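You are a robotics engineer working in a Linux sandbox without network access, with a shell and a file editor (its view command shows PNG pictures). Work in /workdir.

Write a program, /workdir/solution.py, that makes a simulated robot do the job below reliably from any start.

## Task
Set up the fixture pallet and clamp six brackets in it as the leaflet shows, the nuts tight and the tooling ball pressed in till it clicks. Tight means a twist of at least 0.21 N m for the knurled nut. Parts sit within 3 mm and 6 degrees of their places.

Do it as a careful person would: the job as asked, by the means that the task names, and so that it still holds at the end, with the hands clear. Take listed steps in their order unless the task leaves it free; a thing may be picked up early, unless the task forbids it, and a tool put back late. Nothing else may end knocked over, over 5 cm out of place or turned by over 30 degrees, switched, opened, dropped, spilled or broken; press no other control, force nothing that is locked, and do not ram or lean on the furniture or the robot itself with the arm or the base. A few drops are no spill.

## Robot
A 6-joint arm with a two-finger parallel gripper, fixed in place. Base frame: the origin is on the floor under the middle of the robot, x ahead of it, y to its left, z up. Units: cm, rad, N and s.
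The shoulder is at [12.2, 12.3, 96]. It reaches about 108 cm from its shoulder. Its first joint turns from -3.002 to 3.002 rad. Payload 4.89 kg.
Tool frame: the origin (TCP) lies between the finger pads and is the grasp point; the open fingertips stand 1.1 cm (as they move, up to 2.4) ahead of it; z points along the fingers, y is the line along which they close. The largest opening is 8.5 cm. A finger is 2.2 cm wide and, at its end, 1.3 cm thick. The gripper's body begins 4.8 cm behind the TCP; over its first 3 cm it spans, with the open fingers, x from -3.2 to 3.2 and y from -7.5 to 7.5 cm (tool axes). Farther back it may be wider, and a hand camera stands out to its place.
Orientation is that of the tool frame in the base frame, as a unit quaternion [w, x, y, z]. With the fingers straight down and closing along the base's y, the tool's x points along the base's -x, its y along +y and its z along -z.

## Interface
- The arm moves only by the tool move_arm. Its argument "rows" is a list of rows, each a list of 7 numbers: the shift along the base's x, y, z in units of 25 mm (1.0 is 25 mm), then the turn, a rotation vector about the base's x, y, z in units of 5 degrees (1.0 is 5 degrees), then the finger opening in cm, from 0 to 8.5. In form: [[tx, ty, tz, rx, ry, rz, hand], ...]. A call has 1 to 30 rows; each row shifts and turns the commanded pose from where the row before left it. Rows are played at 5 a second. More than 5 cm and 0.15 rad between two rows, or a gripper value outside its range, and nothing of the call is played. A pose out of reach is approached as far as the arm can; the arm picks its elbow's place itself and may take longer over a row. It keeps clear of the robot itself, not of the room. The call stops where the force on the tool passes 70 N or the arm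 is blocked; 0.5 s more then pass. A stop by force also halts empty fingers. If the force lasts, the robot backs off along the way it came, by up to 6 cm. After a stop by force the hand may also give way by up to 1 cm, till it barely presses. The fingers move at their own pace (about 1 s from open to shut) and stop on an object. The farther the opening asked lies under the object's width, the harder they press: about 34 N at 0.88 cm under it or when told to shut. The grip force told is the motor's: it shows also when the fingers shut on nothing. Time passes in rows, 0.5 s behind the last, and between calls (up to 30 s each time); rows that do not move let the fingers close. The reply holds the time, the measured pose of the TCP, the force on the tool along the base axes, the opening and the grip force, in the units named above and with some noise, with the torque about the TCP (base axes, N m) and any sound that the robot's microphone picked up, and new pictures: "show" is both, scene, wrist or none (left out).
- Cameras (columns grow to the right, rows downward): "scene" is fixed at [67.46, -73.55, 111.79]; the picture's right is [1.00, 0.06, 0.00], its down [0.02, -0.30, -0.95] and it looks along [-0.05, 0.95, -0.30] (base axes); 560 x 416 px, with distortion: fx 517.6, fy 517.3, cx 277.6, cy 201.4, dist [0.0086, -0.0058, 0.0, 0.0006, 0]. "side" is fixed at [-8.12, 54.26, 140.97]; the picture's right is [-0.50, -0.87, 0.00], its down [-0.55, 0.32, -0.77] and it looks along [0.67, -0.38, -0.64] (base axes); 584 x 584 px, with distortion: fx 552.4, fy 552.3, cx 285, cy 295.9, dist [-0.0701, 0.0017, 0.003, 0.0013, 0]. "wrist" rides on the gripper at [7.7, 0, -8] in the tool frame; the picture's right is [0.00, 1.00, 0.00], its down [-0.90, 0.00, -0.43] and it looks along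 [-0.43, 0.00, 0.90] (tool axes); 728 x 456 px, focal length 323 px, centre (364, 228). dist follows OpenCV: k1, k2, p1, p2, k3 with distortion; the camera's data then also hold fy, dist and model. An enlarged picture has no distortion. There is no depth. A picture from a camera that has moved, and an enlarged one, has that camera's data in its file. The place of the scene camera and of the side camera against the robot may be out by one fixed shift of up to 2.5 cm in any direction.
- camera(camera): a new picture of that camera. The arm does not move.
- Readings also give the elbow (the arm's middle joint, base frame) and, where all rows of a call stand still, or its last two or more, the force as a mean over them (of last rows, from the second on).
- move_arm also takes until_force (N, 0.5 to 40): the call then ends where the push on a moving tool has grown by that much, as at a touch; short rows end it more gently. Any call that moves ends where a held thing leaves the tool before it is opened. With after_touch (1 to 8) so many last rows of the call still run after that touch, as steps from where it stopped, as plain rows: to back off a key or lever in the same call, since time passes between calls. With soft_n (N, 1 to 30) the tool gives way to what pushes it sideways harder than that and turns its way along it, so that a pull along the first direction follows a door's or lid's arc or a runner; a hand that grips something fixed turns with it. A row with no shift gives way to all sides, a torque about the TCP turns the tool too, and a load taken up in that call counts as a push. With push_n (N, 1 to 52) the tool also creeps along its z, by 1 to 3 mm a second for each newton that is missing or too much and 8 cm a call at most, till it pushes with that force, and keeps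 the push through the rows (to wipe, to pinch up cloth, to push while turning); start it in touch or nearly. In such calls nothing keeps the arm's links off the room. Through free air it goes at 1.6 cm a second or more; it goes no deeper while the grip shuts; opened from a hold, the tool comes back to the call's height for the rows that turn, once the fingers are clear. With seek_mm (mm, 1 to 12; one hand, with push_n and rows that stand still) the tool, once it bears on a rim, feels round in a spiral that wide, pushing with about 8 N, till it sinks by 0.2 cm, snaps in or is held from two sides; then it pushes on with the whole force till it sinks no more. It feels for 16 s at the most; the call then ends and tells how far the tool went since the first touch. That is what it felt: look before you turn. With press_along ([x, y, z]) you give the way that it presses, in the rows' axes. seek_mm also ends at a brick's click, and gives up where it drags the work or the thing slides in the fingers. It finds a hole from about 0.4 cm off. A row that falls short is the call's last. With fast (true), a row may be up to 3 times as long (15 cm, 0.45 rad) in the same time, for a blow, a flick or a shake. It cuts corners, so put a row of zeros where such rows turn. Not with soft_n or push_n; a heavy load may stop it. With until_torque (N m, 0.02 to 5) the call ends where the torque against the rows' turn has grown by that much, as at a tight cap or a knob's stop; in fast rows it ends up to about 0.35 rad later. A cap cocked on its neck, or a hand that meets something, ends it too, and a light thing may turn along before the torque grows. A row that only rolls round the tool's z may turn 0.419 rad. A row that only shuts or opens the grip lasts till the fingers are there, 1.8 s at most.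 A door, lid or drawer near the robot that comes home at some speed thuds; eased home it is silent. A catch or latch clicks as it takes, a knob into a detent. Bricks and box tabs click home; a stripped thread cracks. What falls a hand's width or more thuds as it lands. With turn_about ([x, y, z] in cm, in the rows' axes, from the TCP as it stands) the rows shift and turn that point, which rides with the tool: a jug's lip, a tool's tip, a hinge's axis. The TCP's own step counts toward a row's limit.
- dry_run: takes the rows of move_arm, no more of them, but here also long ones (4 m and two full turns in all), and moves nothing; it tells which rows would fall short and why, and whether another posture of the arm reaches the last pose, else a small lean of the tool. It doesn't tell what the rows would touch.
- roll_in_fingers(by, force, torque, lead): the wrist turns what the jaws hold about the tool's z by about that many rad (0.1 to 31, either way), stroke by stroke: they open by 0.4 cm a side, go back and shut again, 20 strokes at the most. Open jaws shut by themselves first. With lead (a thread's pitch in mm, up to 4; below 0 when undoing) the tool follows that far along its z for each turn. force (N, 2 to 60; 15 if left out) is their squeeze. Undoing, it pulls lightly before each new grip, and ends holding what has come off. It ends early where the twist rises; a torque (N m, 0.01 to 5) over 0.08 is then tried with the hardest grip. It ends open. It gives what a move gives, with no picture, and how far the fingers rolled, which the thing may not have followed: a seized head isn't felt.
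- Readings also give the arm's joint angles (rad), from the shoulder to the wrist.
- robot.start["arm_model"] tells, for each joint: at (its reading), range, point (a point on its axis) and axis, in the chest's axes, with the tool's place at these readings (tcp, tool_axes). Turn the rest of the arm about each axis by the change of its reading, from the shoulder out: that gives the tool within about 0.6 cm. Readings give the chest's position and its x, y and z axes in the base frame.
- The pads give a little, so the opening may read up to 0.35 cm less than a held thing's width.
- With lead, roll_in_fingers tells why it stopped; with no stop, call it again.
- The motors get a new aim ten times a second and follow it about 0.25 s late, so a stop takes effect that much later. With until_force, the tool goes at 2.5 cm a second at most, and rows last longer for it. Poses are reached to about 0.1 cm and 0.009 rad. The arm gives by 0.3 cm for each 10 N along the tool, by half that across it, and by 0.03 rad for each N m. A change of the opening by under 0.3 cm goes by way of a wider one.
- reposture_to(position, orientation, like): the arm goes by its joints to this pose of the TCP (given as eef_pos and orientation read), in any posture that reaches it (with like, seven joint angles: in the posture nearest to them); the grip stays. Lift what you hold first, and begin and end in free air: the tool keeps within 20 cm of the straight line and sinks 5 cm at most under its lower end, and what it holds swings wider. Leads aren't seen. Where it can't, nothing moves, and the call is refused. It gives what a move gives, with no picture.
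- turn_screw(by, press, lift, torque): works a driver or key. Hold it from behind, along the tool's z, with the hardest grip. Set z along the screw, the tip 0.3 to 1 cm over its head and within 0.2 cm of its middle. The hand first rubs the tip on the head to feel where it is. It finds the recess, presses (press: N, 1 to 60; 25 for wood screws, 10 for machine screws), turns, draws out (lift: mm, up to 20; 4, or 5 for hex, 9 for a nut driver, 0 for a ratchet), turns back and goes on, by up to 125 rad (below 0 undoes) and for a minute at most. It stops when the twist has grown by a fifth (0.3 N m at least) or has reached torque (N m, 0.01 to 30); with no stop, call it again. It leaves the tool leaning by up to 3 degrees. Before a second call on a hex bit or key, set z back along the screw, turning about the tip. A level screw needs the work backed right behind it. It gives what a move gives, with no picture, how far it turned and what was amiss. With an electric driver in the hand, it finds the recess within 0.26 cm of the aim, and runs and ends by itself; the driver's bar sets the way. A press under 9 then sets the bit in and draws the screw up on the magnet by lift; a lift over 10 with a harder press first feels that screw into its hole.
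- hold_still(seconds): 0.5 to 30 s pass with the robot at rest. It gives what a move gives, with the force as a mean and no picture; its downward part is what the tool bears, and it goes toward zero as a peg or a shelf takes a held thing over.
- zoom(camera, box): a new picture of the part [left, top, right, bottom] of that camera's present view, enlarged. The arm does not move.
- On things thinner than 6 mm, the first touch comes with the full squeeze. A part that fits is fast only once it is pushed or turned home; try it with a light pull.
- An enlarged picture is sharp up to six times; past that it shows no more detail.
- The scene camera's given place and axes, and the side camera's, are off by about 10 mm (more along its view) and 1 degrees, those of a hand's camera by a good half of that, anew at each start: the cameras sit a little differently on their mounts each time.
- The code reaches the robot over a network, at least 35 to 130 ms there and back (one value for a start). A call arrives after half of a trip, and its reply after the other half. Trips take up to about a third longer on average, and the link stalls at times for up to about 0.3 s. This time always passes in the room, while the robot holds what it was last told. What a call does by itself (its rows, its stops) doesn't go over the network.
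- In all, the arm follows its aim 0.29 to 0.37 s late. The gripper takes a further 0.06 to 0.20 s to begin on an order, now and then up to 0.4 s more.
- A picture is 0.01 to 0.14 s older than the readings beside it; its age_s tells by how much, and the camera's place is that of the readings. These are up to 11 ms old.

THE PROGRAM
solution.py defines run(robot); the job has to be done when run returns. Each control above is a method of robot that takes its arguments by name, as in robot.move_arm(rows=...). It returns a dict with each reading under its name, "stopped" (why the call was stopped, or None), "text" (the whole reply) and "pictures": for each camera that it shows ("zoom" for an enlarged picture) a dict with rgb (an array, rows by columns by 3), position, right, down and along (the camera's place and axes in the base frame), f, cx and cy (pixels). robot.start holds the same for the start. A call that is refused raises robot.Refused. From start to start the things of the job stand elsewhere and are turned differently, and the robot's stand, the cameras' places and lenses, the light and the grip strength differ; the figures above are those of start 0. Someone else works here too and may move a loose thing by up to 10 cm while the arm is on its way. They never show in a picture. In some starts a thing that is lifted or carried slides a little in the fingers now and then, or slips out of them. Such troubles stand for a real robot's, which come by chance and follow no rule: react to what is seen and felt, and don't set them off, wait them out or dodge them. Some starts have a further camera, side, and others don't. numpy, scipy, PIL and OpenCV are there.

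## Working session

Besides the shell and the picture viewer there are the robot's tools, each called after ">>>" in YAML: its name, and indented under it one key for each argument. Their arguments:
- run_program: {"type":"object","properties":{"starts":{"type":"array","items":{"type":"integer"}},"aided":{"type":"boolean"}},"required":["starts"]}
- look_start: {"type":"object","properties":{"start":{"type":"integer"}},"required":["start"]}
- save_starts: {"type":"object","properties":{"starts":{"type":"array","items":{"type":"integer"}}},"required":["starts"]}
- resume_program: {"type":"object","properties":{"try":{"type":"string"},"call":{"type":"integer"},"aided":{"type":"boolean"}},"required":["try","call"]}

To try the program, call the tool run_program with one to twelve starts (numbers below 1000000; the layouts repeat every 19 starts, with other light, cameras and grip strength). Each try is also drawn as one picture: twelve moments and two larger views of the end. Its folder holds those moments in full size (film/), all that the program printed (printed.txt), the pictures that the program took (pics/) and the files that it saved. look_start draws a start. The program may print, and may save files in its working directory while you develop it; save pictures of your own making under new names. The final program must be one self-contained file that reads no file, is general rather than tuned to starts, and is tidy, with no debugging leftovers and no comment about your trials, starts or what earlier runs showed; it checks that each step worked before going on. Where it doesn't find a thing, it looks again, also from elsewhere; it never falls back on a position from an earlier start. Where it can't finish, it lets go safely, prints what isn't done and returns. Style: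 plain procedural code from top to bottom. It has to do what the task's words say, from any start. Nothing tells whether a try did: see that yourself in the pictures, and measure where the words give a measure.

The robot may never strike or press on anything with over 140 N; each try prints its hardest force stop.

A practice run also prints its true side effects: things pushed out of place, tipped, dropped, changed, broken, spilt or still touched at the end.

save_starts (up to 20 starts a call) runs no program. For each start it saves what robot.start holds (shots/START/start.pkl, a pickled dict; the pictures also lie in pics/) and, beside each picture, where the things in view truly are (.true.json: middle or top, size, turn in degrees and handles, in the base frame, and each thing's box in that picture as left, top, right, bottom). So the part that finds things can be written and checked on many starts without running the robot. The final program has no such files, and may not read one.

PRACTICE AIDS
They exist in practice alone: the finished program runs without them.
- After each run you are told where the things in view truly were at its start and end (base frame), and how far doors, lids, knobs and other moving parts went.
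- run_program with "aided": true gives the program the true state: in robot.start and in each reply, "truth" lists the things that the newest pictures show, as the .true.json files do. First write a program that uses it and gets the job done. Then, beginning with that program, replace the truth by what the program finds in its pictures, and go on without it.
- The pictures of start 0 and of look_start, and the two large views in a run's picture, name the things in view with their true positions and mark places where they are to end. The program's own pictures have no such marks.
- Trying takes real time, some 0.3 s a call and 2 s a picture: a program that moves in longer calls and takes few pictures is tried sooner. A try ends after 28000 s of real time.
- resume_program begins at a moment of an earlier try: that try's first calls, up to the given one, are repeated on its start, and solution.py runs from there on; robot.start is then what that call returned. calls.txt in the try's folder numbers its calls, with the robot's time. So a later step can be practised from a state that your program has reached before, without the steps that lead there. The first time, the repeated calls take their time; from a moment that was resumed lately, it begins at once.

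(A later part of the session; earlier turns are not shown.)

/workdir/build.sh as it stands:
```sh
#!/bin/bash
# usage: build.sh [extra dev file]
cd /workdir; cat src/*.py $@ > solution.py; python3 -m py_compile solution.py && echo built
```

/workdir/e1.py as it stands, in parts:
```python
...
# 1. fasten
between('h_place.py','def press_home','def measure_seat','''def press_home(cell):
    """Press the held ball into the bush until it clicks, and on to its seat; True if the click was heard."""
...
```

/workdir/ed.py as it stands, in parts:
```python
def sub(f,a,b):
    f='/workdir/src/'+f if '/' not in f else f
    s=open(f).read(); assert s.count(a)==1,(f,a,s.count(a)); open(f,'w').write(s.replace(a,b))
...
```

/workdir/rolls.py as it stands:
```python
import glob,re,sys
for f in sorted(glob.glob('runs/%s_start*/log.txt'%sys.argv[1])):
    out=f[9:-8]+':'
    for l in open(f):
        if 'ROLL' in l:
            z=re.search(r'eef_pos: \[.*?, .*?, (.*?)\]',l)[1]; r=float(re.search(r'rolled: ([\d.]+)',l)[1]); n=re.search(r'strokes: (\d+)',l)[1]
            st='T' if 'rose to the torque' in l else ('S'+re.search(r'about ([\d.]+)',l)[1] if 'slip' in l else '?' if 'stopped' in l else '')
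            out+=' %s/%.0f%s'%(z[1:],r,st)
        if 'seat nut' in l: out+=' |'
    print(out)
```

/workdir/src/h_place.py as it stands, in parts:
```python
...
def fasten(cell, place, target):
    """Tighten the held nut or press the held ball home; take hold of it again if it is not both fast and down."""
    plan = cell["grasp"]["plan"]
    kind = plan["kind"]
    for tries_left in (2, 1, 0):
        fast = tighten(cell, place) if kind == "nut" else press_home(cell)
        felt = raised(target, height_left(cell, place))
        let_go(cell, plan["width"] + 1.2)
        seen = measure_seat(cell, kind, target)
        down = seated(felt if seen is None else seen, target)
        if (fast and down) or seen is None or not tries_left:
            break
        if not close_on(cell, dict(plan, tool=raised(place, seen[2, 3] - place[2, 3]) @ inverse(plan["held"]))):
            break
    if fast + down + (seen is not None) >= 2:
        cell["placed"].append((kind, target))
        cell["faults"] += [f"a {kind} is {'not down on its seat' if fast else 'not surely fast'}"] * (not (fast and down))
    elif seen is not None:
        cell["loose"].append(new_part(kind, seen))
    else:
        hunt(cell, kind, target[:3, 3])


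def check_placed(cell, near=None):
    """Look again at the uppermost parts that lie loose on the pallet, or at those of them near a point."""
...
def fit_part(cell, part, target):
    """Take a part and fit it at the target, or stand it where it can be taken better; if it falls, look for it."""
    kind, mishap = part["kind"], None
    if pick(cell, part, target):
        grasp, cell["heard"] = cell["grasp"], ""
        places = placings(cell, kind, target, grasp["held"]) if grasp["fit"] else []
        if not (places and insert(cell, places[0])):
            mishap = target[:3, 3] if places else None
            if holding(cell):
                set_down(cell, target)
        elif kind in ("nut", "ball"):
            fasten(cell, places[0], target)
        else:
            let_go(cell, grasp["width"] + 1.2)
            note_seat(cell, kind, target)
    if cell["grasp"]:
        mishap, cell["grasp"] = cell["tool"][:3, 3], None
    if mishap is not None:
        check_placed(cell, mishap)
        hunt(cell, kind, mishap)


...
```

>>> run_program:
  starts: [62,63,64,65,66,67,68,69,70,71,72,73]

```text
start 62: the program ran to its end; ended at 1245 s after 689 calls; force stops 0; side effects: none; picture: runs/023_start62/film.png
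truly, at the start (base frame, cm): twin nest middle [57.1, 59.4, 75.7], turned -145.0 degrees; pallet bracket middle [53.6, 71.3, 75.8], turned 144.0 degrees; pallet bracket middle [45.3, 54.9, 75.8], turned 134.0 degrees; strap clamp middle [58.0, 22.8, 74.6], turned -43.0 degrees; thick washer middle [76.0, 27.9, 76.0], turned -45.0 degrees; twin nest middle [67.3, 52.7, 75.7], turned -43.0 degrees; pallet bracket middle [35.1, 59.6, 76.2], turned -45.0 degrees; pallet bracket middle [25.5, 68.7, 75.8], turned 130.0 degrees; strap clamp middle [72.0, 17.9, 74.6], turned 66.0 degrees; thick washer middle [79.5, 24.4, 76.0], turned -45.0 degrees; twin nest middle [74.3, 41.8, 75.7], turned -57.0 degrees; pallet bracket middle [33.1, 75.1, 75.8], turned -41.0 degrees; pallet bracket middle [26.1, 57.9, 75.8], turned -138.0 degrees; strap clamp middle [75.1, 11.6, 74.6], turned 43.0 degrees; thick washer middle [83.1, 20.9, 76.0], turned -45.0 degrees; knurled nut middle [81.5, 36.1, 74.9], turned -27.0 degrees
truly, at the end (base frame, cm): twin nest middle [54.7, 38.4, 77.9], turned 135.0 degrees; pallet bracket middle [63.2, 29.9, 78.8], turned -45.0 degrees; pallet bracket middle [53.0, 40.1, 78.8], turned -45.0 degrees; strap clamp middle [61.5, 31.7, 80.6], turned -45.0 degrees; thick washer middle [47.9, 45.2, 81.5], turned 9.0 degrees; twin nest middle [61.5, 31.6, 77.9], turned -45.0 degrees; pallet bracket middle [49.6, 43.6, 78.8], turned -45.0 degrees; pallet bracket middle [59.8, 33.3, 78.8], turned -45.0 degrees; strap clamp middle [47.8, 45.1, 80.6], turned -45.0 degrees; thick washer middle [54.6, 38.3, 81.5], turned 8.0 degrees; twin nest middle [47.9, 45.2, 77.9], turned -45.0 degrees; pallet bracket middle [46.2, 46.9, 78.8], turned -45.0 degrees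; pallet bracket middle [56.3, 36.7, 78.8], turned -45.0 degrees; strap clamp middle [54.6, 38.4, 80.6], turned -45.0 degrees; thick washer middle [61.4, 31.6, 81.5], turned -45.0 degrees; knurled nut middle [47.9, 45.2, 82.7], turned -161.0 degrees
Not done: 3 x nut not fitted, 1 x ball not fitted.

start 63: the program ran to its end; ended at 1524 s after 776 calls; force stops 0; side effects: none; picture: runs/023_start63/film.png
truly, at the start (base frame, cm): twin nest middle [51.5, 53.2, 75.7], turned -115.0 degrees; pallet bracket middle [23.6, 50.7, 75.8], turned 23.0 degrees; pallet bracket middle [35.1, 64.6, 76.2], turned 124.0 degrees; strap clamp middle [64.8, 16.1, 74.6], turned -171.0 degrees; thick washer middle [72.5, 24.4, 76.0], turned -45.0 degrees; twin nest middle [66.2, 47.4, 75.7], turned 52.0 degrees; pallet bracket middle [27.6, 57.3, 76.2], turned -88.0 degrees; pallet bracket middle [52.9, 66.1, 75.8], turned 91.0 degrees; strap clamp middle [80.0, 26.7, 74.6], turned -88.0 degrees; thick washer middle [76.0, 20.9, 76.0], turned -45.0 degrees; twin nest middle [76.8, 39.2, 75.7], turned 135.0 degrees; pallet bracket middle [35.4, 52.3, 76.2], turned -42.0 degrees; pallet bracket middle [41.4, 59.3, 76.2], turned -133.0 degrees; strap clamp middle [74.3, 9.7, 74.6], turned -136.0 degrees; thick washer middle [79.5, 17.3, 76.0], turned -45.0 degrees; knurled nut middle [87.3, 23.0, 74.9], turned 31.0 degrees
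truly, at the end (base frame, cm): twin nest middle [51.1, 34.9, 77.9], turned -45.0 degrees; pallet bracket middle [56.3, 29.8, 78.8], turned -45.0 degrees; pallet bracket middle [49.4, 36.6, 78.8], turned -45.0 degrees; strap clamp middle [44.3, 41.6, 80.6], turned 135.0 degrees; thick washer middle [57.9, 28.0, 81.5], turned -2.0 degrees; twin nest middle [57.9, 28.0, 77.9], turned -45.0 degrees; pallet bracket middle [46.1, 39.9, 78.8], turned -45.0 degrees; pallet bracket middle [52.8, 33.2, 78.8], turned -45.0 degrees; strap clamp middle [58.0, 28.1, 80.6], turned 135.0 degrees; thick washer middle [51.1, 34.9, 81.5], turned 10.0 degrees; twin nest middle [44.4, 41.7, 77.9], turned 135.0 degrees; pallet bracket middle [42.7, 43.4, 78.8], turned -45.0 degrees; pallet bracket middle [59.6, 26.4, 78.8], turned -45.0 degrees; strap clamp middle [51.2, 34.8, 80.6], turned 135.0 degrees; thick washer middle [44.3, 41.7, 81.5], turned 13.0 degrees; knurled nut middle [44.3, 41.6, 82.7], turned -104.0 degrees
Not done: 3 x nut not fitted, 1 x washer not fitted, 1 x ball not fitted.

start 64: the program ran to its end; ended at 1274 s after 700 calls; force stops 0; side effects: none; picture: runs/023_start64/film.png
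truly, at the start (base frame, cm): twin nest middle [53.0, 46.2, 75.7], turned -37.0 degrees; pallet bracket middle [28.0, 65.0, 75.8], turned 97.0 degrees; pallet bracket middle [32.8, 46.7, 76.2], turned 61.0 degrees; strap clamp middle [65.0, 11.9, 74.6], turned 33.0 degrees; thick washer middle [72.5, 17.3, 76.0], turned -45.0 degrees; twin nest middle [65.4, 39.4, 75.7], turned 154.0 degrees; pallet bracket middle [18.1, 53.4, 75.8], turned 121.0 degrees; pallet bracket middle [38.8, 69.1, 75.8], turned -142.0 degrees; strap clamp middle [69.5, 7.4, 74.6], turned 45.0 degrees; thick washer middle [76.0, 13.8, 76.0], turned -45.0 degrees; twin nest middle [78.2, 30.1, 75.7], turned 7.0 degrees; pallet bracket middle [46.0, 62.8, 75.8], turned -57.0 degrees; pallet bracket middle [52.0, 58.8, 75.8], turned -150.0 degrees; strap clamp middle [72.4, -0.3, 74.6], turned 151.0 degrees; thick washer middle [79.6, 10.2, 76.0], turned -43.0 degrees; knurled nut middle [92.7, 24.5, 74.9], turned 23.0 degrees
truly, at the end (base frame, cm): twin nest middle [44.3, 34.6, 77.9], turned -45.0 degrees; pallet bracket middle [49.4, 29.5, 78.8], turned -45.0 degrees; pallet bracket middle [59.6, 19.3, 78.8], turned -45.0 degrees; strap clamp middle [57.9, 21.0, 80.6], turned -45.0 degrees; thick washer middle [51.1, 27.7, 81.5], turned 9.0 degrees; twin nest middle [57.9, 21.0, 77.9], turned 135.0 degrees; pallet bracket middle [52.8, 26.1, 78.8], turned -45.0 degrees; pallet bracket middle [56.3, 22.7, 78.8], turned -45.0 degrees; strap clamp middle [51.1, 27.8, 80.6], turned -45.0 degrees; thick washer middle [57.9, 21.0, 81.5], turned 8.0 degrees; twin nest middle [51.1, 27.8, 77.9], turned -45.0 degrees; pallet bracket middle [46.0, 32.8, 78.8], turned -45.0 degrees; pallet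 bracket middle [42.6, 36.2, 78.8], turned -45.0 degrees; strap clamp middle [44.3, 34.5, 80.6], turned 135.0 degrees; thick washer middle [44.3, 34.6, 81.5], turned 9.0 degrees; knurled nut middle [44.3, 34.6, 82.7], turned -107.0 degrees
Not done: 3 x nut not fitted, 1 x ball not fitted.

start 65: the program ran to its end; ended at 1709 s after 885 calls; force stops 0; side effects: none; picture: runs/023_start65/film.png
truly, at the start (base frame, cm): twin nest middle [50.4, 55.6, 75.7], turned -133.0 degrees; pallet bracket middle [21.6, 62.2, 75.8], turned -107.0 degrees; pallet bracket middle [41.3, 63.7, 75.8], turned -27.0 degrees; strap clamp middle [77.3, 15.0, 74.6], turned 139.0 degrees; thick washer middle [68.9, 13.8, 76.0], turned -45.0 degrees; twin nest middle [64.1, 33.9, 75.7], turned 42.0 degrees; pallet bracket middle [39.2, 19.4, 75.8], turned -132.0 degrees; pallet bracket middle [26.3, 34.7, 75.8], turned 15.0 degrees; strap clamp middle [81.5, 1.9, 74.6], turned 99.0 degrees; thick washer middle [72.5, 10.3, 76.0], turned -45.0 degrees; twin nest middle [66.6, 21.8, 75.7], turned 130.0 degrees; pallet bracket middle [36.6, 55.7, 76.2], turned 29.0 degrees; pallet bracket middle [24.2, 46.1, 76.2], turned 136.0 degrees; strap clamp middle [68.2, -3.8, 74.6], turned -132.0 degrees; thick washer middle [76.0, 6.7, 76.0], turned -45.0 degrees; knurled nut middle [63.0, 2.0, 74.9], turned 175.0 degrees
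truly, at the end (base frame, cm): twin nest middle [54.4, 17.5, 77.9], turned 135.0 degrees; pallet bracket middle [39.1, 32.7, 78.8], turned -45.0 degrees; pallet bracket middle [49.3, 22.6, 78.8], turned -45.0 degrees; strap clamp middle [47.5, 24.3, 80.6], turned 135.0 degrees; thick washer middle [40.8, 31.1, 81.5], turned 12.0 degrees; twin nest middle [47.6, 24.3, 77.9], turned -45.0 degrees; pallet bracket middle [52.7, 19.1, 78.8], turned -45.0 degrees; pallet bracket middle [42.5, 29.4, 78.8], turned -45.0 degrees; strap clamp middle [54.4, 17.5, 80.6], turned 135.0 degrees; thick washer middle [47.5, 24.2, 81.5], turned 9.0 degrees; twin nest middle [40.8, 31.0, 77.9], turned 135.0 degrees; pallet bracket middle [56.1, 15.8, 78.8], turned -45.0 degrees; pallet bracket middle [45.8, 26.0, 78.8], turned -45.0 degrees; strap clamp middle [40.9, 31.0, 80.6], turned 135.0 degrees; thick washer middle [54.3, 17.5, 81.5], turned 7.0 degrees; knurled nut middle [40.8, 31.1, 82.7], turned 71.0 degrees
Not done: 3 x nut not fitted, 1 x washer not fitted, 1 x ball not fitted.

start 66: the program ran to its end; ended at 1615 s after 827 calls; force stops 1, the hardest at 70 N; side effects: none; picture: runs/023_start66/film.png
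truly, at the start (base frame, cm): twin nest middle [59.0, 61.6, 75.7], turned 117.0 degrees; pallet bracket middle [37.5, 51.4, 76.2], turned 149.0 degrees; pallet bracket middle [28.4, 57.5, 75.8], turned 35.0 degrees; strap clamp middle [71.3, 10.0, 74.6], turned 45.0 degrees; thick washer middle [79.5, 17.3, 76.0], turned -45.0 degrees; twin nest middle [65.5, 43.8, 75.7], turned -146.0 degrees; pallet bracket middle [53.0, 70.7, 75.8], turned 150.0 degrees; pallet bracket middle [69.7, 53.2, 75.8], turned 51.0 degrees; strap clamp middle [75.9, 6.6, 74.6], turned 43.0 degrees; thick washer middle [83.0, 13.8, 76.0], turned -46.0 degrees; twin nest middle [75.3, 32.1, 75.7], turned -111.0 degrees; pallet bracket middle [45.3, 28.9, 75.8], turned -114.0 degrees; pallet bracket middle [46.9, 52.5, 76.2], turned -132.0 degrees; strap clamp middle [89.8, 32.2, 74.6], turned -102.0 degrees; thick washer middle [86.6, 10.3, 76.0], turned -45.0 degrees; knurled nut middle [97.0, 29.4, 74.9], turned -156.0 degrees
truly, at the end (base frame, cm): twin nest middle [65.0, 21.0, 77.9], turned 135.0 degrees; pallet bracket middle [56.5, 29.4, 78.8], turned -45.0 degrees; pallet bracket middle [49.7, 36.2, 78.8], turned -45.0 degrees; strap clamp middle [65.0, 21.1, 80.6], turned -45.0 degrees; thick washer middle [58.1, 27.8, 81.5], turned 9.0 degrees; twin nest middle [58.2, 27.8, 77.9], turned 135.0 degrees; pallet bracket middle [63.3, 22.7, 78.8], turned -45.0 degrees; pallet bracket middle [53.1, 32.9, 78.8], turned -45.0 degrees; strap clamp middle [58.2, 27.8, 80.6], turned -45.0 degrees; thick washer middle [51.4, 34.6, 81.5], turned 10.0 degrees; twin nest middle [51.4, 34.6, 77.9], turned -45.0 degrees; pallet bracket middle [59.9, 26.1, 78.8], turned -45.0 degrees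; pallet bracket middle [66.7, 19.3, 78.8], turned -45.0 degrees; strap clamp middle [51.4, 34.6, 80.6], turned 135.0 degrees; thick washer middle [65.0, 21.0, 81.5], turned 9.0 degrees; knurled nut middle [97.0, 29.4, 74.9], turned -156.0 degrees
Not done: 3 x nut not fitted, 1 x washer not fitted, 1 x ball not fitted.

start 67: the program ran to its end; ended at 1310 s after 754 calls; force stops 0; side effects: none; picture: runs/023_start67/film.png
truly, at the start (base frame, cm): twin nest middle [61.8, 40.7, 75.7], turned -41.0 degrees; pallet bracket middle [39.1, 47.3, 76.2], turned 69.0 degrees; pallet bracket middle [24.5, 47.0, 75.8], turned 148.0 degrees; strap clamp middle [47.8, 19.2, 74.6], turned 111.0 degrees; thick washer middle [79.5, 10.3, 76.0], turned -45.0 degrees; twin nest middle [67.9, 31.3, 75.7], turned 30.0 degrees; pallet bracket middle [27.9, 39.8, 75.8], turned -142.0 degrees; pallet bracket middle [57.7, 54.7, 75.8], turned 119.0 degrees; strap clamp middle [71.1, -4.3, 74.6], turned -46.0 degrees; thick washer middle [83.1, 6.7, 76.0], turned -45.0 degrees; twin nest middle [77.1, 24.1, 75.7], turned 20.0 degrees; pallet bracket middle [37.3, 29.0, 75.8], turned 33.0 degrees; pallet bracket middle [46.9, 48.0, 76.2], turned 41.0 degrees; strap clamp middle [88.0, -5.4, 74.6], turned -66.0 degrees; thick washer middle [86.6, 3.2, 76.0], turned -45.0 degrees; knurled nut middle [77.0, -0.7, 74.9], turned 24.0 degrees
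truly, at the end (base frame, cm): twin nest middle [65.0, 13.9, 77.9], turned -45.0 degrees; pallet bracket middle [59.9, 19.0, 78.8], turned -45.0 degrees; pallet bracket middle [53.1, 25.8, 78.8], turned -44.0 degrees; strap clamp middle [58.2, 20.8, 80.6], turned 135.0 degrees; thick washer middle [51.4, 27.5, 81.5], turned 9.0 degrees; twin nest middle [51.4, 27.5, 77.9], turned -44.0 degrees; pallet bracket middle [49.7, 29.2, 78.8], turned -45.0 degrees; pallet bracket middle [56.6, 22.4, 78.8], turned -45.0 degrees; strap clamp middle [51.5, 27.5, 80.6], turned -45.0 degrees; thick washer middle [58.1, 20.7, 81.5], turned 9.0 degrees; twin nest middle [58.2, 20.7, 77.9], turned -45.0 degrees; pallet bracket middle [63.3, 15.6, 78.8], turned -45.0 degrees; pallet bracket middle [66.8, 12.2, 78.8], turned -45.0 degrees; strap clamp middle [65.1, 14.0, 80.6], turned -45.0 degrees; thick washer middle [65.0, 13.9, 81.5], turned 10.0 degrees; knurled nut middle [51.4, 27.5, 82.7], turned -87.0 degrees
Not done: 3 x nut not fitted, 1 x ball not fitted.

start 68: the program ran to its end; ended at 1785 s after 887 calls; force stops 2, the hardest at 70 N; side effects: none; picture: runs/023_start68/film.png
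truly, at the start (base frame, cm): twin nest middle [58.8, 44.9, 75.7], turned -27.0 degrees; pallet bracket middle [21.3, 39.0, 75.8], turned 13.0 degrees; pallet bracket middle [34.9, 52.8, 76.2], turned -43.0 degrees; strap clamp middle [68.4, 25.9, 74.6], turned 45.0 degrees; thick washer middle [72.5, 10.3, 76.0], turned -45.0 degrees; twin nest middle [64.3, 34.3, 75.7], turned -45.0 degrees; pallet bracket middle [47.9, 60.2, 75.8], turned -163.0 degrees; pallet bracket middle [36.2, 66.0, 75.8], turned 72.0 degrees; strap clamp middle [70.6, -1.0, 74.6], turned 35.0 degrees; thick washer middle [76.0, 6.7, 76.0], turned -45.0 degrees; twin nest middle [81.1, 26.2, 75.7], turned -167.0 degrees; pallet bracket middle [26.7, 58.6, 75.8], turned 44.0 degrees; pallet bracket middle [37.3, 48.9, 76.2], turned -50.0 degrees; strap clamp middle [56.5, 3.1, 74.6], turned -39.0 degrees; thick washer middle [79.5, 3.2, 76.0], turned -45.0 degrees; knurled nut middle [94.3, 16.6, 74.9], turned -46.0 degrees
truly, at the end (base frame, cm): twin nest middle [57.9, 13.9, 77.9], turned -45.0 degrees; pallet bracket middle [49.5, 22.5, 78.8], turned -45.0 degrees; pallet bracket middle [52.9, 19.1, 78.8], turned -45.0 degrees; strap clamp middle [44.4, 27.5, 80.6], turned -45.0 degrees; thick washer middle [44.3, 27.5, 81.5], turned 8.0 degrees; twin nest middle [44.3, 27.5, 77.9], turned -45.0 degrees; pallet bracket middle [59.6, 12.2, 78.8], turned -45.0 degrees; pallet bracket middle [42.7, 29.2, 78.8], turned -45.0 degrees; strap clamp middle [51.1, 20.8, 80.6], turned -45.0 degrees; thick washer middle [51.1, 20.7, 81.5], turned 8.0 degrees; twin nest middle [51.1, 20.7, 77.9], turned 135.0 degrees; pallet bracket middle [46.0, 25.9, 78.8], turned -45.0 degrees; pallet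 bracket middle [56.3, 15.6, 78.8], turned -45.0 degrees; strap clamp middle [57.9, 13.9, 80.6], turned -45.0 degrees; thick washer middle [57.9, 13.9, 81.5], turned 7.0 degrees; knurled nut middle [94.3, 16.6, 74.9], turned -46.0 degrees
Not done: 3 x nut not fitted, 1 x washer not fitted, 1 x ball not fitted.

start 69: the program ran to its end; ended at 1292 s after 738 calls; force stops 0; side effects: none; picture: runs/023_start69/film.png
truly, at the start (base frame, cm): twin nest middle [47.8, 48.1, 75.7], turned -42.0 degrees; pallet bracket middle [50.2, 63.4, 75.8], turned 20.0 degrees; pallet bracket middle [21.9, 50.2, 76.2], turned 5.0 degrees; strap clamp middle [54.8, 9.2, 74.6], turned -47.0 degrees; thick washer middle [65.4, 17.3, 76.0], turned -45.0 degrees; twin nest middle [55.1, 38.3, 75.7], turned 80.0 degrees; pallet bracket middle [16.3, 60.2, 75.8], turned -17.0 degrees; pallet bracket middle [23.2, 65.8, 75.8], turned -44.0 degrees; strap clamp middle [62.9, 6.4, 74.6], turned -124.0 degrees; thick washer middle [68.9, 13.8, 76.0], turned -45.0 degrees; twin nest middle [66.0, 32.0, 75.7], turned 140.0 degrees; pallet bracket middle [53.8, 54.9, 75.8], turned 32.0 degrees; pallet bracket middle [30.7, 69.7, 75.8], turned 47.0 degrees; strap clamp middle [77.7, 6.0, 74.6], turned -164.0 degrees; thick washer middle [72.5, 10.3, 76.0], turned -45.0 degrees; knurled nut middle [60.2, 47.3, 74.9], turned 79.0 degrees
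truly, at the end (base frame, cm): twin nest middle [50.9, 21.0, 77.9], turned -45.0 degrees; pallet bracket middle [38.9, 32.9, 78.8], turned -45.0 degrees; pallet bracket middle [49.2, 22.7, 78.8], turned -45.0 degrees; strap clamp middle [37.3, 34.5, 80.6], turned -45.0 degrees; thick washer middle [50.8, 21.0, 81.5], turned 3.0 degrees; twin nest middle [44.1, 27.8, 77.9], turned 135.0 degrees; pallet bracket middle [45.8, 26.1, 78.8], turned -45.0 degrees; pallet bracket middle [35.6, 36.3, 78.8], turned -45.0 degrees; strap clamp middle [44.1, 27.8, 80.6], turned 135.0 degrees; thick washer middle [44.0, 27.8, 81.5], turned 11.0 degrees; twin nest middle [37.2, 34.6, 77.9], turned 135.0 degrees; pallet bracket middle [42.4, 29.5, 78.8], turned -45.0 degrees; pallet bracket middle [52.6, 19.3, 78.8], turned -45.0 degrees; strap clamp middle [50.9, 21.1, 80.6], turned 135.0 degrees; thick washer middle [37.3, 34.5, 81.5], turned 11.0 degrees; knurled nut middle [60.2, 47.3, 74.9], turned 79.0 degrees
Not done: 3 x nut not fitted, 1 x ball not fitted.

start 70: the program ran to its end; ended at 1421 s after 745 calls; force stops 0; side effects: none; picture: runs/023_start70/film.png
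truly, at the start (base frame, cm): twin nest middle [70.1, 42.4, 75.7], turned 124.0 degrees; pallet bracket middle [36.5, 31.2, 75.8], turned 24.0 degrees; pallet bracket middle [48.1, 45.8, 76.2], turned 116.0 degrees; strap clamp middle [96.3, 7.3, 74.6], turned 97.0 degrees; thick washer middle [83.1, 6.7, 76.0], turned -45.0 degrees; twin nest middle [62.6, 34.0, 75.7], turned -138.0 degrees; pallet bracket middle [44.0, 36.4, 76.2], turned -123.0 degrees; pallet bracket middle [38.3, 55.4, 75.8], turned 158.0 degrees; strap clamp middle [80.7, -5.0, 74.6], turned 31.0 degrees; thick washer middle [86.6, 3.2, 76.0], turned -45.0 degrees; twin nest middle [84.0, 24.2, 75.7], turned -108.0 degrees; pallet bracket middle [70.4, 24.1, 75.8], turned -168.0 degrees; pallet bracket middle [53.4, 56.2, 75.8], turned 21.0 degrees; strap clamp middle [85.1, -9.6, 74.6], turned 43.0 degrees; thick washer middle [90.2, -0.2, 76.0], turned -36.0 degrees; knurled nut middle [75.9, 34.8, 74.9], turned 31.0 degrees
truly, at the end (base frame, cm): twin nest middle [61.7, 17.2, 77.9], turned 135.0 degrees; pallet bracket middle [70.2, 8.7, 78.8], turned -45.0 degrees; pallet bracket middle [60.0, 19.0, 78.8], turned -45.0 degrees; strap clamp middle [54.9, 24.1, 80.6], turned 135.0 degrees; thick washer middle [54.9, 24.0, 81.5], turned 9.0 degrees; twin nest middle [68.5, 10.4, 77.9], turned 135.0 degrees; pallet bracket middle [63.5, 15.5, 78.8], turned -45.0 degrees; pallet bracket middle [53.3, 25.7, 78.8], turned -45.0 degrees; strap clamp middle [61.7, 17.2, 80.6], turned -45.0 degrees; thick washer middle [68.6, 10.4, 81.5], turned 16.0 degrees; twin nest middle [54.9, 24.0, 77.9], turned -45.0 degrees; pallet bracket middle [56.7, 22.3, 78.8], turned -45.0 degrees; pallet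 bracket middle [66.8, 12.1, 78.8], turned -45.0 degrees; strap clamp middle [68.5, 10.5, 80.6], turned -45.0 degrees; thick washer middle [61.7, 17.2, 81.5], turned 23.0 degrees; knurled nut middle [76.1, 36.6, 74.9], turned -106.0 degrees
Not done: 3 x nut not fitted, 1 x ball not fitted.

start 71: the program ran to its end; ended at 1630 s after 890 calls; force stops 0; side effects: none; picture: runs/023_start71/film.png
truly, at the start (base frame, cm): twin nest middle [50.4, 35.3, 75.7], turned -37.0 degrees; pallet bracket middle [30.8, 24.3, 75.8], turned 176.0 degrees; pallet bracket middle [23.3, 55.1, 75.8], turned -54.0 degrees; strap clamp middle [61.2, 1.8, 74.6], turned -58.0 degrees; thick washer middle [68.9, 6.7, 76.0], turned -45.0 degrees; twin nest middle [64.9, 30.3, 75.7], turned 29.0 degrees; pallet bracket middle [14.3, 43.9, 75.8], turned -3.0 degrees; pallet bracket middle [55.3, 45.1, 75.8], turned 98.0 degrees; strap clamp middle [67.2, -6.8, 74.6], turned 28.0 degrees; thick washer middle [72.5, 3.3, 76.0], turned -44.0 degrees; twin nest middle [74.3, 18.1, 75.7], turned 153.0 degrees; pallet bracket middle [23.2, 31.5, 75.8], turned -132.0 degrees; pallet bracket middle [44.9, 51.0, 75.8], turned -126.0 degrees; strap clamp middle [81.4, 4.4, 74.6], turned 146.0 degrees; thick washer middle [77.5, -1.7, 75.1], turned -50.0 degrees; knurled nut middle [53.2, 1.1, 74.9], turned -39.0 degrees
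truly, at the end (base frame, cm): twin nest middle [40.8, 24.0, 77.9], turned -45.0 degrees; pallet bracket middle [45.9, 18.9, 78.8], turned -45.0 degrees; pallet bracket middle [42.5, 22.3, 78.8], turned -45.0 degrees; strap clamp middle [47.6, 17.3, 80.6], turned -45.0 degrees; thick washer middle [40.8, 24.0, 81.5], turned 10.0 degrees; twin nest middle [54.4, 10.4, 77.9], turned -45.0 degrees; pallet bracket middle [39.1, 25.7, 78.8], turned -45.0 degrees; pallet bracket middle [49.3, 15.6, 78.8], turned -45.0 degrees; strap clamp middle [54.4, 10.4, 80.6], turned -45.0 degrees; thick washer middle [47.6, 17.2, 81.5], turned 7.0 degrees; twin nest middle [47.6, 17.2, 77.9], turned 135.0 degrees; pallet bracket middle [56.0, 8.7, 78.8], turned -45.0 degrees; pallet bracket middle [52.6, 12.0, 78.8], turned -45.0 degrees; strap clamp middle [40.8, 24.0, 80.6], turned 135.0 degrees; thick washer middle [54.4, 10.3, 81.5], turned 9.0 degrees; knurled nut middle [53.2, 1.1, 74.9], turned -39.0 degrees
Not done: 3 x nut not fitted, 1 x washer not fitted, 1 x ball not fitted.

start 72: the program ran to its end; ended at 1547 s after 762 calls; force stops 0; side effects: none; picture: runs/023_start72/film.png
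truly, at the start (base frame, cm): twin nest middle [64.9, 51.8, 75.7], turned 62.0 degrees; pallet bracket middle [40.7, 55.5, 76.2], turned 17.0 degrees; pallet bracket middle [35.3, 63.3, 75.8], turned -19.0 degrees; strap clamp middle [83.0, 4.5, 74.6], turned 10.0 degrees; thick washer middle [83.1, 20.9, 76.0], turned -45.0 degrees; twin nest middle [77.1, 48.0, 75.7], turned -43.0 degrees; pallet bracket middle [52.0, 78.9, 75.8], turned -79.0 degrees; pallet bracket middle [58.8, 66.5, 75.8], turned -87.0 degrees; strap clamp middle [73.5, 12.2, 74.6], turned 115.0 degrees; thick washer middle [86.6, 17.3, 76.0], turned -45.0 degrees; twin nest middle [85.9, 33.8, 75.7], turned -49.0 degrees; pallet bracket middle [47.6, 62.3, 76.2], turned 4.0 degrees; pallet bracket middle [38.3, 41.7, 75.8], turned -126.0 degrees; strap clamp middle [91.1, 22.9, 74.6], turned 148.0 degrees; thick washer middle [90.2, 13.8, 76.0], turned -45.0 degrees; knurled nut middle [107.6, 30.0, 74.9], turned -40.0 degrees
truly, at the end (base frame, cm): twin nest middle [61.7, 31.3, 77.9], turned -45.0 degrees; pallet bracket middle [66.9, 26.2, 78.8], turned -46.0 degrees; pallet bracket middle [53.2, 39.8, 78.8], turned -45.0 degrees; strap clamp middle [54.9, 38.0, 80.6], turned -45.0 degrees; thick washer middle [61.7, 31.3, 81.5], turned 4.0 degrees; twin nest middle [54.9, 38.1, 77.9], turned -45.0 degrees; pallet bracket middle [60.0, 33.0, 78.8], turned -45.0 degrees; pallet bracket middle [56.6, 36.4, 78.8], turned -45.0 degrees; strap clamp middle [61.7, 31.4, 80.6], turned 135.0 degrees; thick washer middle [68.5, 24.5, 81.5], turned 11.0 degrees; twin nest middle [68.5, 24.6, 77.9], turned -45.0 degrees; pallet bracket middle [63.4, 29.6, 78.8], turned -45.0 degrees; pallet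 bracket middle [70.3, 22.9, 78.8], turned -45.0 degrees; strap clamp middle [68.5, 24.5, 80.6], turned 135.0 degrees; thick washer middle [54.9, 38.1, 81.5], turned 8.0 degrees; knurled nut middle [107.6, 30.0, 74.9], turned -40.0 degrees
Not done: 3 x nut not fitted, 1 x washer not fitted, 1 x ball not fitted.

start 73: the program ran to its end; ended at 2026 s after 991 calls; force stops 0; side effects: none; picture: runs/023_start73/film.png
truly, at the start (base frame, cm): twin nest middle [58.8, 43.2, 75.7], turned -15.0 degrees; pallet bracket middle [41.5, 19.1, 75.8], turned -106.0 degrees; pallet bracket middle [32.0, 63.8, 75.8], turned -25.0 degrees; strap clamp middle [63.4, 4.4, 74.6], turned 38.0 degrees; thick washer middle [72.5, 10.3, 76.0], turned -45.0 degrees; twin nest middle [63.2, 29.5, 75.7], turned -146.0 degrees; pallet bracket middle [30.1, 43.8, 76.2], turned 9.0 degrees; pallet bracket middle [50.6, 53.2, 75.8], turned -58.0 degrees; strap clamp middle [67.0, -2.0, 74.6], turned 49.0 degrees; thick washer middle [76.0, 6.7, 76.0], turned -45.0 degrees; twin nest middle [76.0, 20.6, 75.7], turned 25.0 degrees; pallet bracket middle [40.0, 47.4, 76.2], turned 82.0 degrees; pallet bracket middle [29.2, 30.8, 75.8], turned -115.0 degrees; strap clamp middle [73.5, -7.5, 74.6], turned 52.0 degrees; thick washer middle [79.5, 3.2, 76.0], turned -45.0 degrees; knurled nut middle [89.3, 21.2, 74.9], turned -132.0 degrees
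truly, at the end (base frame, cm): twin nest middle [51.1, 20.7, 77.9], turned -45.0 degrees; pallet bracket middle [46.1, 25.8, 78.8], turned -45.0 degrees; pallet bracket middle [42.6, 29.2, 78.8], turned -45.0 degrees; strap clamp middle [57.8, 13.9, 80.6], turned -45.0 degrees; thick washer middle [44.4, 27.5, 81.5], turned 10.0 degrees; twin nest middle [57.9, 13.9, 77.9], turned 135.0 degrees; pallet bracket middle [49.5, 22.4, 78.8], turned -45.0 degrees; pallet bracket middle [52.9, 19.0, 78.8], turned -45.0 degrees; strap clamp middle [44.3, 27.6, 80.6], turned -45.0 degrees; thick washer middle [51.1, 20.7, 81.5], turned 6.0 degrees; twin nest middle [44.4, 27.5, 77.9], turned -45.0 degrees; pallet bracket middle [56.3, 15.6, 78.8], turned -45.0 degrees; pallet bracket middle [59.7, 12.2, 78.8], turned -45.0 degrees; strap clamp middle [51.2, 20.6, 80.6], turned 135.0 degrees; thick washer middle [57.9, 13.9, 81.5], turned 9.0 degrees; knurled nut middle [89.3, 21.2, 74.9], turned -132.0 degrees
Not done: 3 x nut not fitted, 1 x washer not fitted, 1 x ball not fitted.
```

```bash
cd /workdir; python3 -c "
import numpy as np; print(True+np.True_+True)"; grep -A26 -m1 '== nut' runs/023_start62/log.txt | cut -c1-200; grep -h 'passed its limit' -B6 runs/023_start6[68]/log.txt | cut -c1-200; python3 rolls.py 023; cat tmp/t33.txt | tail -42
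```

```text
True
 434 == nut [20.7 17.2 -2.2 y45] to [-9.6 0.0 5.6 y90] sim 705 real 1094
 437    look nut [20.7 17.2 -2.2 y45] 0.74 moved [-0.04 -0.03  0.   -0.  ]  
 447    held 0.66 [ 0.01 -0.02  0.01  0.31  1.   -0.09]  
 451    lower 8 True from [ 0.02 -0.03] to [-0.03 -0.04  0.64  0.05 -0.26  0.21] [-0.2, -1.6, -0.1]
 452      ROLL ['eef_pos: [47.85, 45.15, 84.56]', 'wrist_force: [0.4, -0.1, -0.5]', 'fingers rolled: 18.5', 'strokes: 7']
 453      ROLL ['eef_pos: [47.86, 45.18, 84.36]', 'wrist_force: [0.0, 0.4, 0.6]', 'fingers rolled: 14.731', 'strokes: 7', 'stopped: the twist at the wrist rose to the torque asked for']
 456    seat nut [-0.01  0.06  0.    0.    0.   -0.  ] 0.69 
 456 == nut [-9.7 0.0 5.6 y90] to [-9.6 0.0 5.6 y90] sim 878 real 1317
 459    look nut [-9.7 0.0 5.6 y90] 0.72 moved [-0.01  0.    0.01 -0.  ]  
 469    pick -> False gap 4.47
 469 == nut [-9.7 0.0 5.6 y90] to [-9.6 0.0 5.6 y90] sim 896 real 1342
 472    look nut [-9.7 0.0 5.6 y90] 0.61 moved [-0.   -0.   -0.02  0.  ]  
 481    pick -> False gap 4.49
 481 == nut [-9.7 0.0 5.6 y90] to [-9.6 0.0 5.6 y90] sim 914 real 1366
 484    look nut [-9.7 -0.0 5.6 y90] 0.72 moved [-0.02 -0.03  0.02 -0.  ]  
 493    pick -> False gap 4.49
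 493 == nut [-9.7 -0.0 5.6 y90] to [-9.6 0.0 5.6 y90] sim 932 real 1393
 496    look nut [-9.6 -0.0 5.6 y90] 0.65 moved [ 0.03 -0.02 -0.01  0.  ]  
 504    pick -> False gap 4.46
 504 == nut [-9.6 -0.0 5.6 y90] to [-9.6 0.0 5.6 y90] sim 948 real 1412
 507    look nut [-9.6 -0.0 5.6 y90] 0.66 moved [ 0.02 -0.01 -0.01  0.  ]  
 516    pick -> False gap 4.49
 516 == nut [-9.6 -0.0 5.6 y90] to [-9.6 0.0 5.6 y90] sim 966 real 1436
 519    look nut [-9.5 0.0 5.6 y90] 0.70 moved [ 0.05 -0.03  0.02 -0.  ]  
 530    pick -> False gap 4.5
 530 == nut [-9.5 0.0 5.6 y90] to [-9.6 0.0 5.6 y90] sim 986 real 1458
 533    look nut [-9.6 0.1 5.6 y90] 0.70 moved [ 0.02  0.04  0.02 -0.  ]  
 581 == nut [-9.6 0.0 5.6 y90] to [-9.6 0.0 5.6 y90] sim 1040 real 1571
 584    look nut [-9.7 0.0 5.6 y90] 0.71 moved [-0.04  0.04  0.01 -0.  ]  
 592    pick -> False gap 4.45
 592 == nut [-9.7 0.0 5.6 y90] to [-9.6 0.0 5.6 y90] sim 1056 real 1590
 595    look nut [-9.6 0.0 5.6 y90] 0.59 moved [ 0.03 -0.05 -0.02  0.  ]  
 595    grasp cost 2.44 fit 0 w 3.0 open 4.5 lean -20 posture [36.31  1.43]
 600      !! move_arm stopped in row 6: the force on the tool passed its limit at 70 N (the  [] [51.43, 34.3, 86.69] 0.01 [-0.6, 0.7, 0.3]
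--
 521    pick -> False gap 4.44
 521 == nut [-9.7 -0.1 5.6 y90] to [-9.6 0.0 5.6 y90] sim 1001 real 1489
 524    look nut [-9.6 -0.1 5.6 y90] 0.72 moved [ 0.03 -0.01 -0.   -0.  ]  
 532    pick -> False gap 4.47
 532 == nut [-9.6 -0.1 5.6 y90] to [-9.6 0.0 5.6 y90] sim 1018 real 1510
 535    look nut [-9.6 -0.1 5.6 y90] 0.71 moved [-0.01 -0.03 -0.02  0.  ]  
 541      !! move_arm stopped in row 5: the force on the tool passed its limit at 70 N (the  [] [44.26, 27.48, 84.55] 2.95 [-0.2, 0.7, -2.5]
 544    pick -> False gap 4.43
 544 == nut [-9.6 -0.1 5.6 y90] to [-9.6 0.0 5.6 y90] sim 1036 real 1533
 547    look nut [-9.6 -0.1 5.6 y90] 0.75 moved [ 0.02  0.01 -0.01  0.  ]  
 555    pick -> False gap 4.46
 555 == nut [-9.6 -0.1 5.6 y90] to [-9.6 0.0 5.6 y90] sim 1053 real 1552
 558    look nut [-9.6 -0.1 5.6 y90] 0.73 moved [ 0.03 -0.01 -0.    0.  ]  
 563      !! move_arm stopped in row 5: the force on the tool passed its limit at 70 N (the  [] [44.34, 27.42, 84.72] 2.9 [-0.4, -0.1, -2.9]
start62: 4.56/18 4.36/15T |
start63: 4.56/18 4.32/16 4.36/0T |
start64: 4.67/19 4.4/15T |
start65: 4.7/19 4.45/15T |
start66: 4.83/19 4.63/15T |
start67: 4.59/19 4.44/15T |
start68: 4.69/19 4.4/15T |
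start69: 4.67/18 4.41/16 4.45/0T |
start70: 4.64/19 4.38/15T |
start71: 4.57/19 4.38/15T |
start72: 4.67/19 4.4/15T |
start73: 4.7/19 4.38/15T |
022_start51 nut (-1, 0, 0) [24.4 25.7 -0.7 -7.4] r93 clash 5.1 w3.0
022_start50 bracket (0, 0, 1) [-41.3  19.5   1.4 167.7] r74 clash 16.6 w6.6
022_start53 nut (0, 0, -1) [31.9 34.9 -2.2 87.1] r108 clash 99.0 None
022_start53 nut (1, 0, 0) [28.5 30.5 -0.7 88.2] r103 clash 13.0 w1.8
022_start52 washer (0, 0, -1) [ 39.3   6.2  -2.2 141.7] r74 clash 7.0 w2.4
022_start55 nut (0, 0, 1) [26.2 34.3 -0.4 34.3] r99 clash 6.7 w3.0
022_start55 nut (0, 0, -1) [11.5 29.2 -2.2 72.2] r89 clash 8.4 w3.0
022_start55 bracket (0, 0, 1) [-26.3   1.8   1.4  55.5] r60 clash 8.6 w6.6
022_start55 bracket (0, 0, 1) [-32.6   3.2   1.4 143. ] r63 clash 5.2 w6.6
022_start55 bracket (0, 0, 1) [-23.5  32.    1.4 -62. ] r89 clash 5.3 w6.6
022_start58 bracket (0, 0, 1) [-44.5   6.4   1.4 115.8] r62 clash 5.2 w6.6
022_start59 strap (0, -1, 0) [  6.5  -8.4  -0.8 159.7] r56 clash 9.0 w7.6
022_start60 nest (0, 0, -1) [ 34.   42.2  -2.2 153.4] r111 clash 99.0 None
022_start61 nut (0, 0, -1) [-2.6  9.4 -2.2 52.8] r72 clash 5.4 w3.0
022_start61 bracket (0.985, 0, 0.173) [-48.8  -6.6  -0.9 -96.3] r66 clash 8.3 w3.0
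022_start61 bracket (0, 0, 1) [-42.9   3.1   1.4 133.5] r71 clash 5.9 w6.6
020_start44 bracket (0, 0, 1) [-23.8   8.9   1.4 171.4] r67 clash 9.2 w6.6
020_start43 bracket (0.985, 0, 0.173) [-21.3   1.4  -0.9 -95.4] r65 clash 6.8 w3.0
020_start45 bracket (-0.985, 0, 0.173) [-28.9  20.2  -0.9  45.6] r74 clash 8.9 w6.6
020_start46 bracket (0, 0, 1) [ -50.9    9.5    1.4 -179. ] r68 clash 23.4 w6.6
020_start48 washer (0, 0, -1) [17.6  5.6 -2.2 21. ] r70 clash 4.8 w2.4
020_start48 bracket (0, 0, 1) [-24.5  -7.9   1.4  44.7] r44 clash 4.5 w6.6
020_start47 bracket (0, 0, 1) [-13.7  27.7   1.4  -1.3] r84 clash 20.0 w6.6
nest 114 [np.int64(1), np.int64(1), np.int64(1), np.int64(1), np.int64(1)]
bracket 228 [np.int64(17), np.int64(13), np.int64(7), np.int64(3), np.int64(0)]
strap 114 [np.int64(5), np.int64(1), np.int64(1), np.int64(0), np.int64(0)]
washer 101 [np.int64(23), np.int64(2), np.int64(0), np.int64(0), np.int64(0)]
nut 114 [np.int64(9), np.int64(6), np.int64(3), np.int64(1), np.int64(1)]
ball 30 [np.int64(0), np.int64(0), np.int64(0), np.int64(0), np.int64(0)]
```

```bash
cd /workdir; cat > e4.py <<'E'
from ed import *
sub('h_place.py',"    if fast + down + (seen is not None) >= 2:\n","    if (fast and down) or (seen is not None and (fast or down)):\n")
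sub('h_place.py',"""        check_placed(cell, mishap)
""","""        if kind != "nut":    # the washers cannot leave their studs, and a fallen nut may hide one
            check_placed(cell, mishap)
""")
E
python3 e4.py; ./build.sh dev_log.py; sed -n '/^def fasten/,/^def check_placed/p' src/h_place.py; ./ev.sh 023 200 | grep -v 'nut\|pick -> False' | cut -c1-120 | head -150
```

```text
built
def fasten(cell, place, target):
    """Tighten the held nut or press the held ball home; take hold of it again if it is not both fast and down."""
    plan = cell["grasp"]["plan"]
    kind = plan["kind"]
    for tries_left in (2, 1, 0):
        fast = tighten(cell, place) if kind == "nut" else press_home(cell)
        felt = raised(target, height_left(cell, place))
        let_go(cell, plan["width"] + 1.2)
        seen = measure_seat(cell, kind, target)
        down = seated(felt if seen is None else seen, target)
        if (fast and down) or seen is None or not tries_left:
            break
        if not close_on(cell, dict(plan, tool=raised(place, seen[2, 3] - place[2, 3]) @ inverse(plan["held"]))):
            break
    if (fast and down) or (seen is not None and (fast or down)):
        cell["placed"].append((kind, target))
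        cell["faults"] += [f"a {kind} is {'not down on its seat' if fast else 'not surely fast'}"] * (not (fast and down))
    elif seen is not None:
        cell["loose"].append(new_part(kind, seen))
    else:
        hunt(cell, kind, target[:3, 3])


def check_placed(cell, near=None):
 30 SURVEY 94s <>
 334 set_down at [24.8 -2.8 -2.2 y-178] lean 0 0s <strap>
 30 SURVEY 88s <>
 132 held 0.86 [-0.03 0.04 0.67 -0.82 -0.68 0.55] SLID  <bracket>
 193 held 0.86 [-0.03 -0.08 0.29 0.93 -0.54 -0.63] SLID  <bracket>
 30 SURVEY 116s <>
 207 set_down at [-29.6 8.4 -2.2 y142] lean 10 0s <bracket>
 241 set_down at [-28.0 10.0 -2.2 y108] lean 10 0s <bracket>
 277 set_down at [-12.0 18.0 -2.2 y-134] lean 29 0s <bracket>
 30 SURVEY 99s <>
 59 NOTE closed to 0.0 <nest>
 61 NOTE close_on failed <nest>
 73 held 0.94 [ 0.03 -0.06 0.33 0.12 0.4 -0.09] SLID  <nest>
 109 look nest NOT THERE [4.9 18.4 -2.2 y87] 0.00  <nest>
 119 HUNT nest r 12 0.80 [-1.0 22.6 -2.3 y-100] 15s <nest>
 128 HUNT nest r 2 0.88 [-1.0 22.6 -2.2 y-100] 9s <nest>
 274 set_down at [-29.6 8.4 -2.2 y-92] lean 20 0s <bracket>
 365 set_down at [15.2 16.4 -2.2 y144] lean 20 0s <strap>
 30 SURVEY 121s <>
 248 set_down at [-28.0 2.0 -2.2 y80] lean -0 0s <bracket>
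 271 held 0.87 [ 0.13 -0.05 -0.36 -0. -0.69 -0.16] SLID  <bracket>
 30 SURVEY 98s <>
 85 held 0.97 [ 0.02 -0.01 0.52 0.03 0.18 -0.3 ] SLID  <nest>
 162 held 0.77 [ 0.05 -0.02 1.16 0.6 -1.35 0.47] SLID  <bracket>
 316 set_down at [18.4 16.4 -2.2 y-171] lean 29 1s <strap>
 352 set_down at [-7.2 13.2 -2.2 y-174] lean -10 0s <strap>
 30 SURVEY 104s <>
 229 set_down at [-29.6 10.0 -2.2 y89] lean 20 0s <bracket>
 264 set_down at [-39.2 29.2 -2.2 y117] lean 29 0s <bracket>
 339 set_down at [12.0 16.4 -2.2 y80] lean 0 0s <strap>
 377 set_down at [8.8 13.2 -2.2 y-174] lean -0 0s <strap>
 426 held 0.92 [-0.05 -0.04 0.47 -0.29 0.83 0.09] SLID  <washer>
 30 SURVEY 102s <>
 55 look washer NOT THERE [-61.1 12.4 -2.2 y45] 0.00  <>
 240 set_down at [-21.6 22.8 -2.2 y65] lean 10 1s <bracket>
 277 set_down at [-37.6 21.2 -2.2 y-59] lean 20 0s <bracket>
 373 set_down at [28.0 -2.8 -2.2 y1] lean 20 0s <strap>
 30 SURVEY 73s <>
 55 held 0.97 [-0.01 -0.02 0.31 0.14 0.3 -0.23] SLID  <nest>
 74 !! move_arm stopped in row 9: the held thing left the tool; the commanded pose is [] [71.62, 29.99, 84.44] 0.0 [-0.5
 74 gap change 1.62 0.0 at [-2.0 16.0 8.2 y-92 t180] <nest>
 74 insert -> False gap 0.0 <nest>
 84 HUNT nest r 12 0.73 [0.9 16.3 -1.9 y144 t5] 20s <nest>
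 93 HUNT nest r 2 0.84 [1.0 16.3 -1.8 y-36 t6] 9s <nest>
 107 held 0.94 [-0.02 0.01 0.34 0.17 0.1 -0.01] SLID  <nest>
 218 !! move_arm stopped in row 22: the held thing left the tool; the commanded pose is [] [68.56, 32.92, 84.22] 0.0 [-1
 218 gap change 5.78 0.0 at [-6.3 15.9 8.0 y-157 t179] <bracket>
 218 insert -> False gap 0.0 <bracket>
 228 HUNT bracket r 12 0.75 [-11.9 15.9 -2.3 y57] 24s <bracket>
 237 HUNT bracket r 2 0.96 [-11.9 15.9 -2.2 y57] 10s <bracket>
 259 look bracket NOT THERE [1.3 11.0 -2.2 y57] 0.49  <bracket>
 269 HUNT bracket r 12 0.68 [-0.3 12.0 -2.3 y67] 23s <bracket>
 278 HUNT bracket r 2 0.95 [-0.3 12.0 -2.2 y-113] 10s <bracket>
 382 held 0.78 [-0.03 -0.01 0.25 -0.31 0.92 -0.01] SLID  <strap>
 471 held 0.89 [ 0.09 -0.11 -0.3 0.05 -1.2 -0.09] SLID  <washer>
 30 SURVEY 95s <>
 238 set_down at [-31.2 8.4 -2.2 y-9] lean 20 0s <bracket>
 284 set_down at [-29.6 3.6 -2.2 y42] lean -0 0s <bracket>
 32 SURVEY 111s <>
 243 held 0.81 [-0.02 0.19 0.55 -0.98 -0.76 0.62] SLID  <bracket>
 30 SURVEY 116s <>
 113 held 0.97 [ 0.03 -0.09 0.47 -0.02 0.69 -0.04] SLID  <nest>
 156 look bracket NOT THERE [-31.2 1.5 -1.8 y54] 0.00  <bracket>
 166 HUNT bracket r 12 0.79 [-24.6 -0.5 -1.9 y55] 47s <bracket>
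 175 HUNT bracket r 2 1.05 [-24.6 -0.5 -1.9 y56] 11s <bracket>
 232 !! move_arm stopped in row 17: the held thing left the tool; the commanded pose is [] [49.36, 22.46, 89.16] 0.01 [0
 232 gap change 5.8 0.01 at [-2.5 0.0 12.9 y-180 t180] <bracket>
 232 insert -> False gap 0.01 <bracket>
 252 HUNT bracket r 12 0.68 [-2.4 11.3 -2.3 y179] 23s <bracket>
 261 HUNT bracket r 2 0.93 [-2.4 11.3 -2.3 y-1] 14s <bracket>
 322 set_down at [-37.6 22.8 -2.2 y80] lean 29 0s <bracket>
 421 set_down at [24.8 -2.8 -2.2 y-7] lean -0 0s <strap>
 470 held 0.88 [-0.09 0.06 -0.28 0.03 -1.32 0.1 ] SLID  <washer>
 517 held 0.93 [ 0.13 -0.01 -0.26 -0. -2.98 0.02] SLID  <washer>
```

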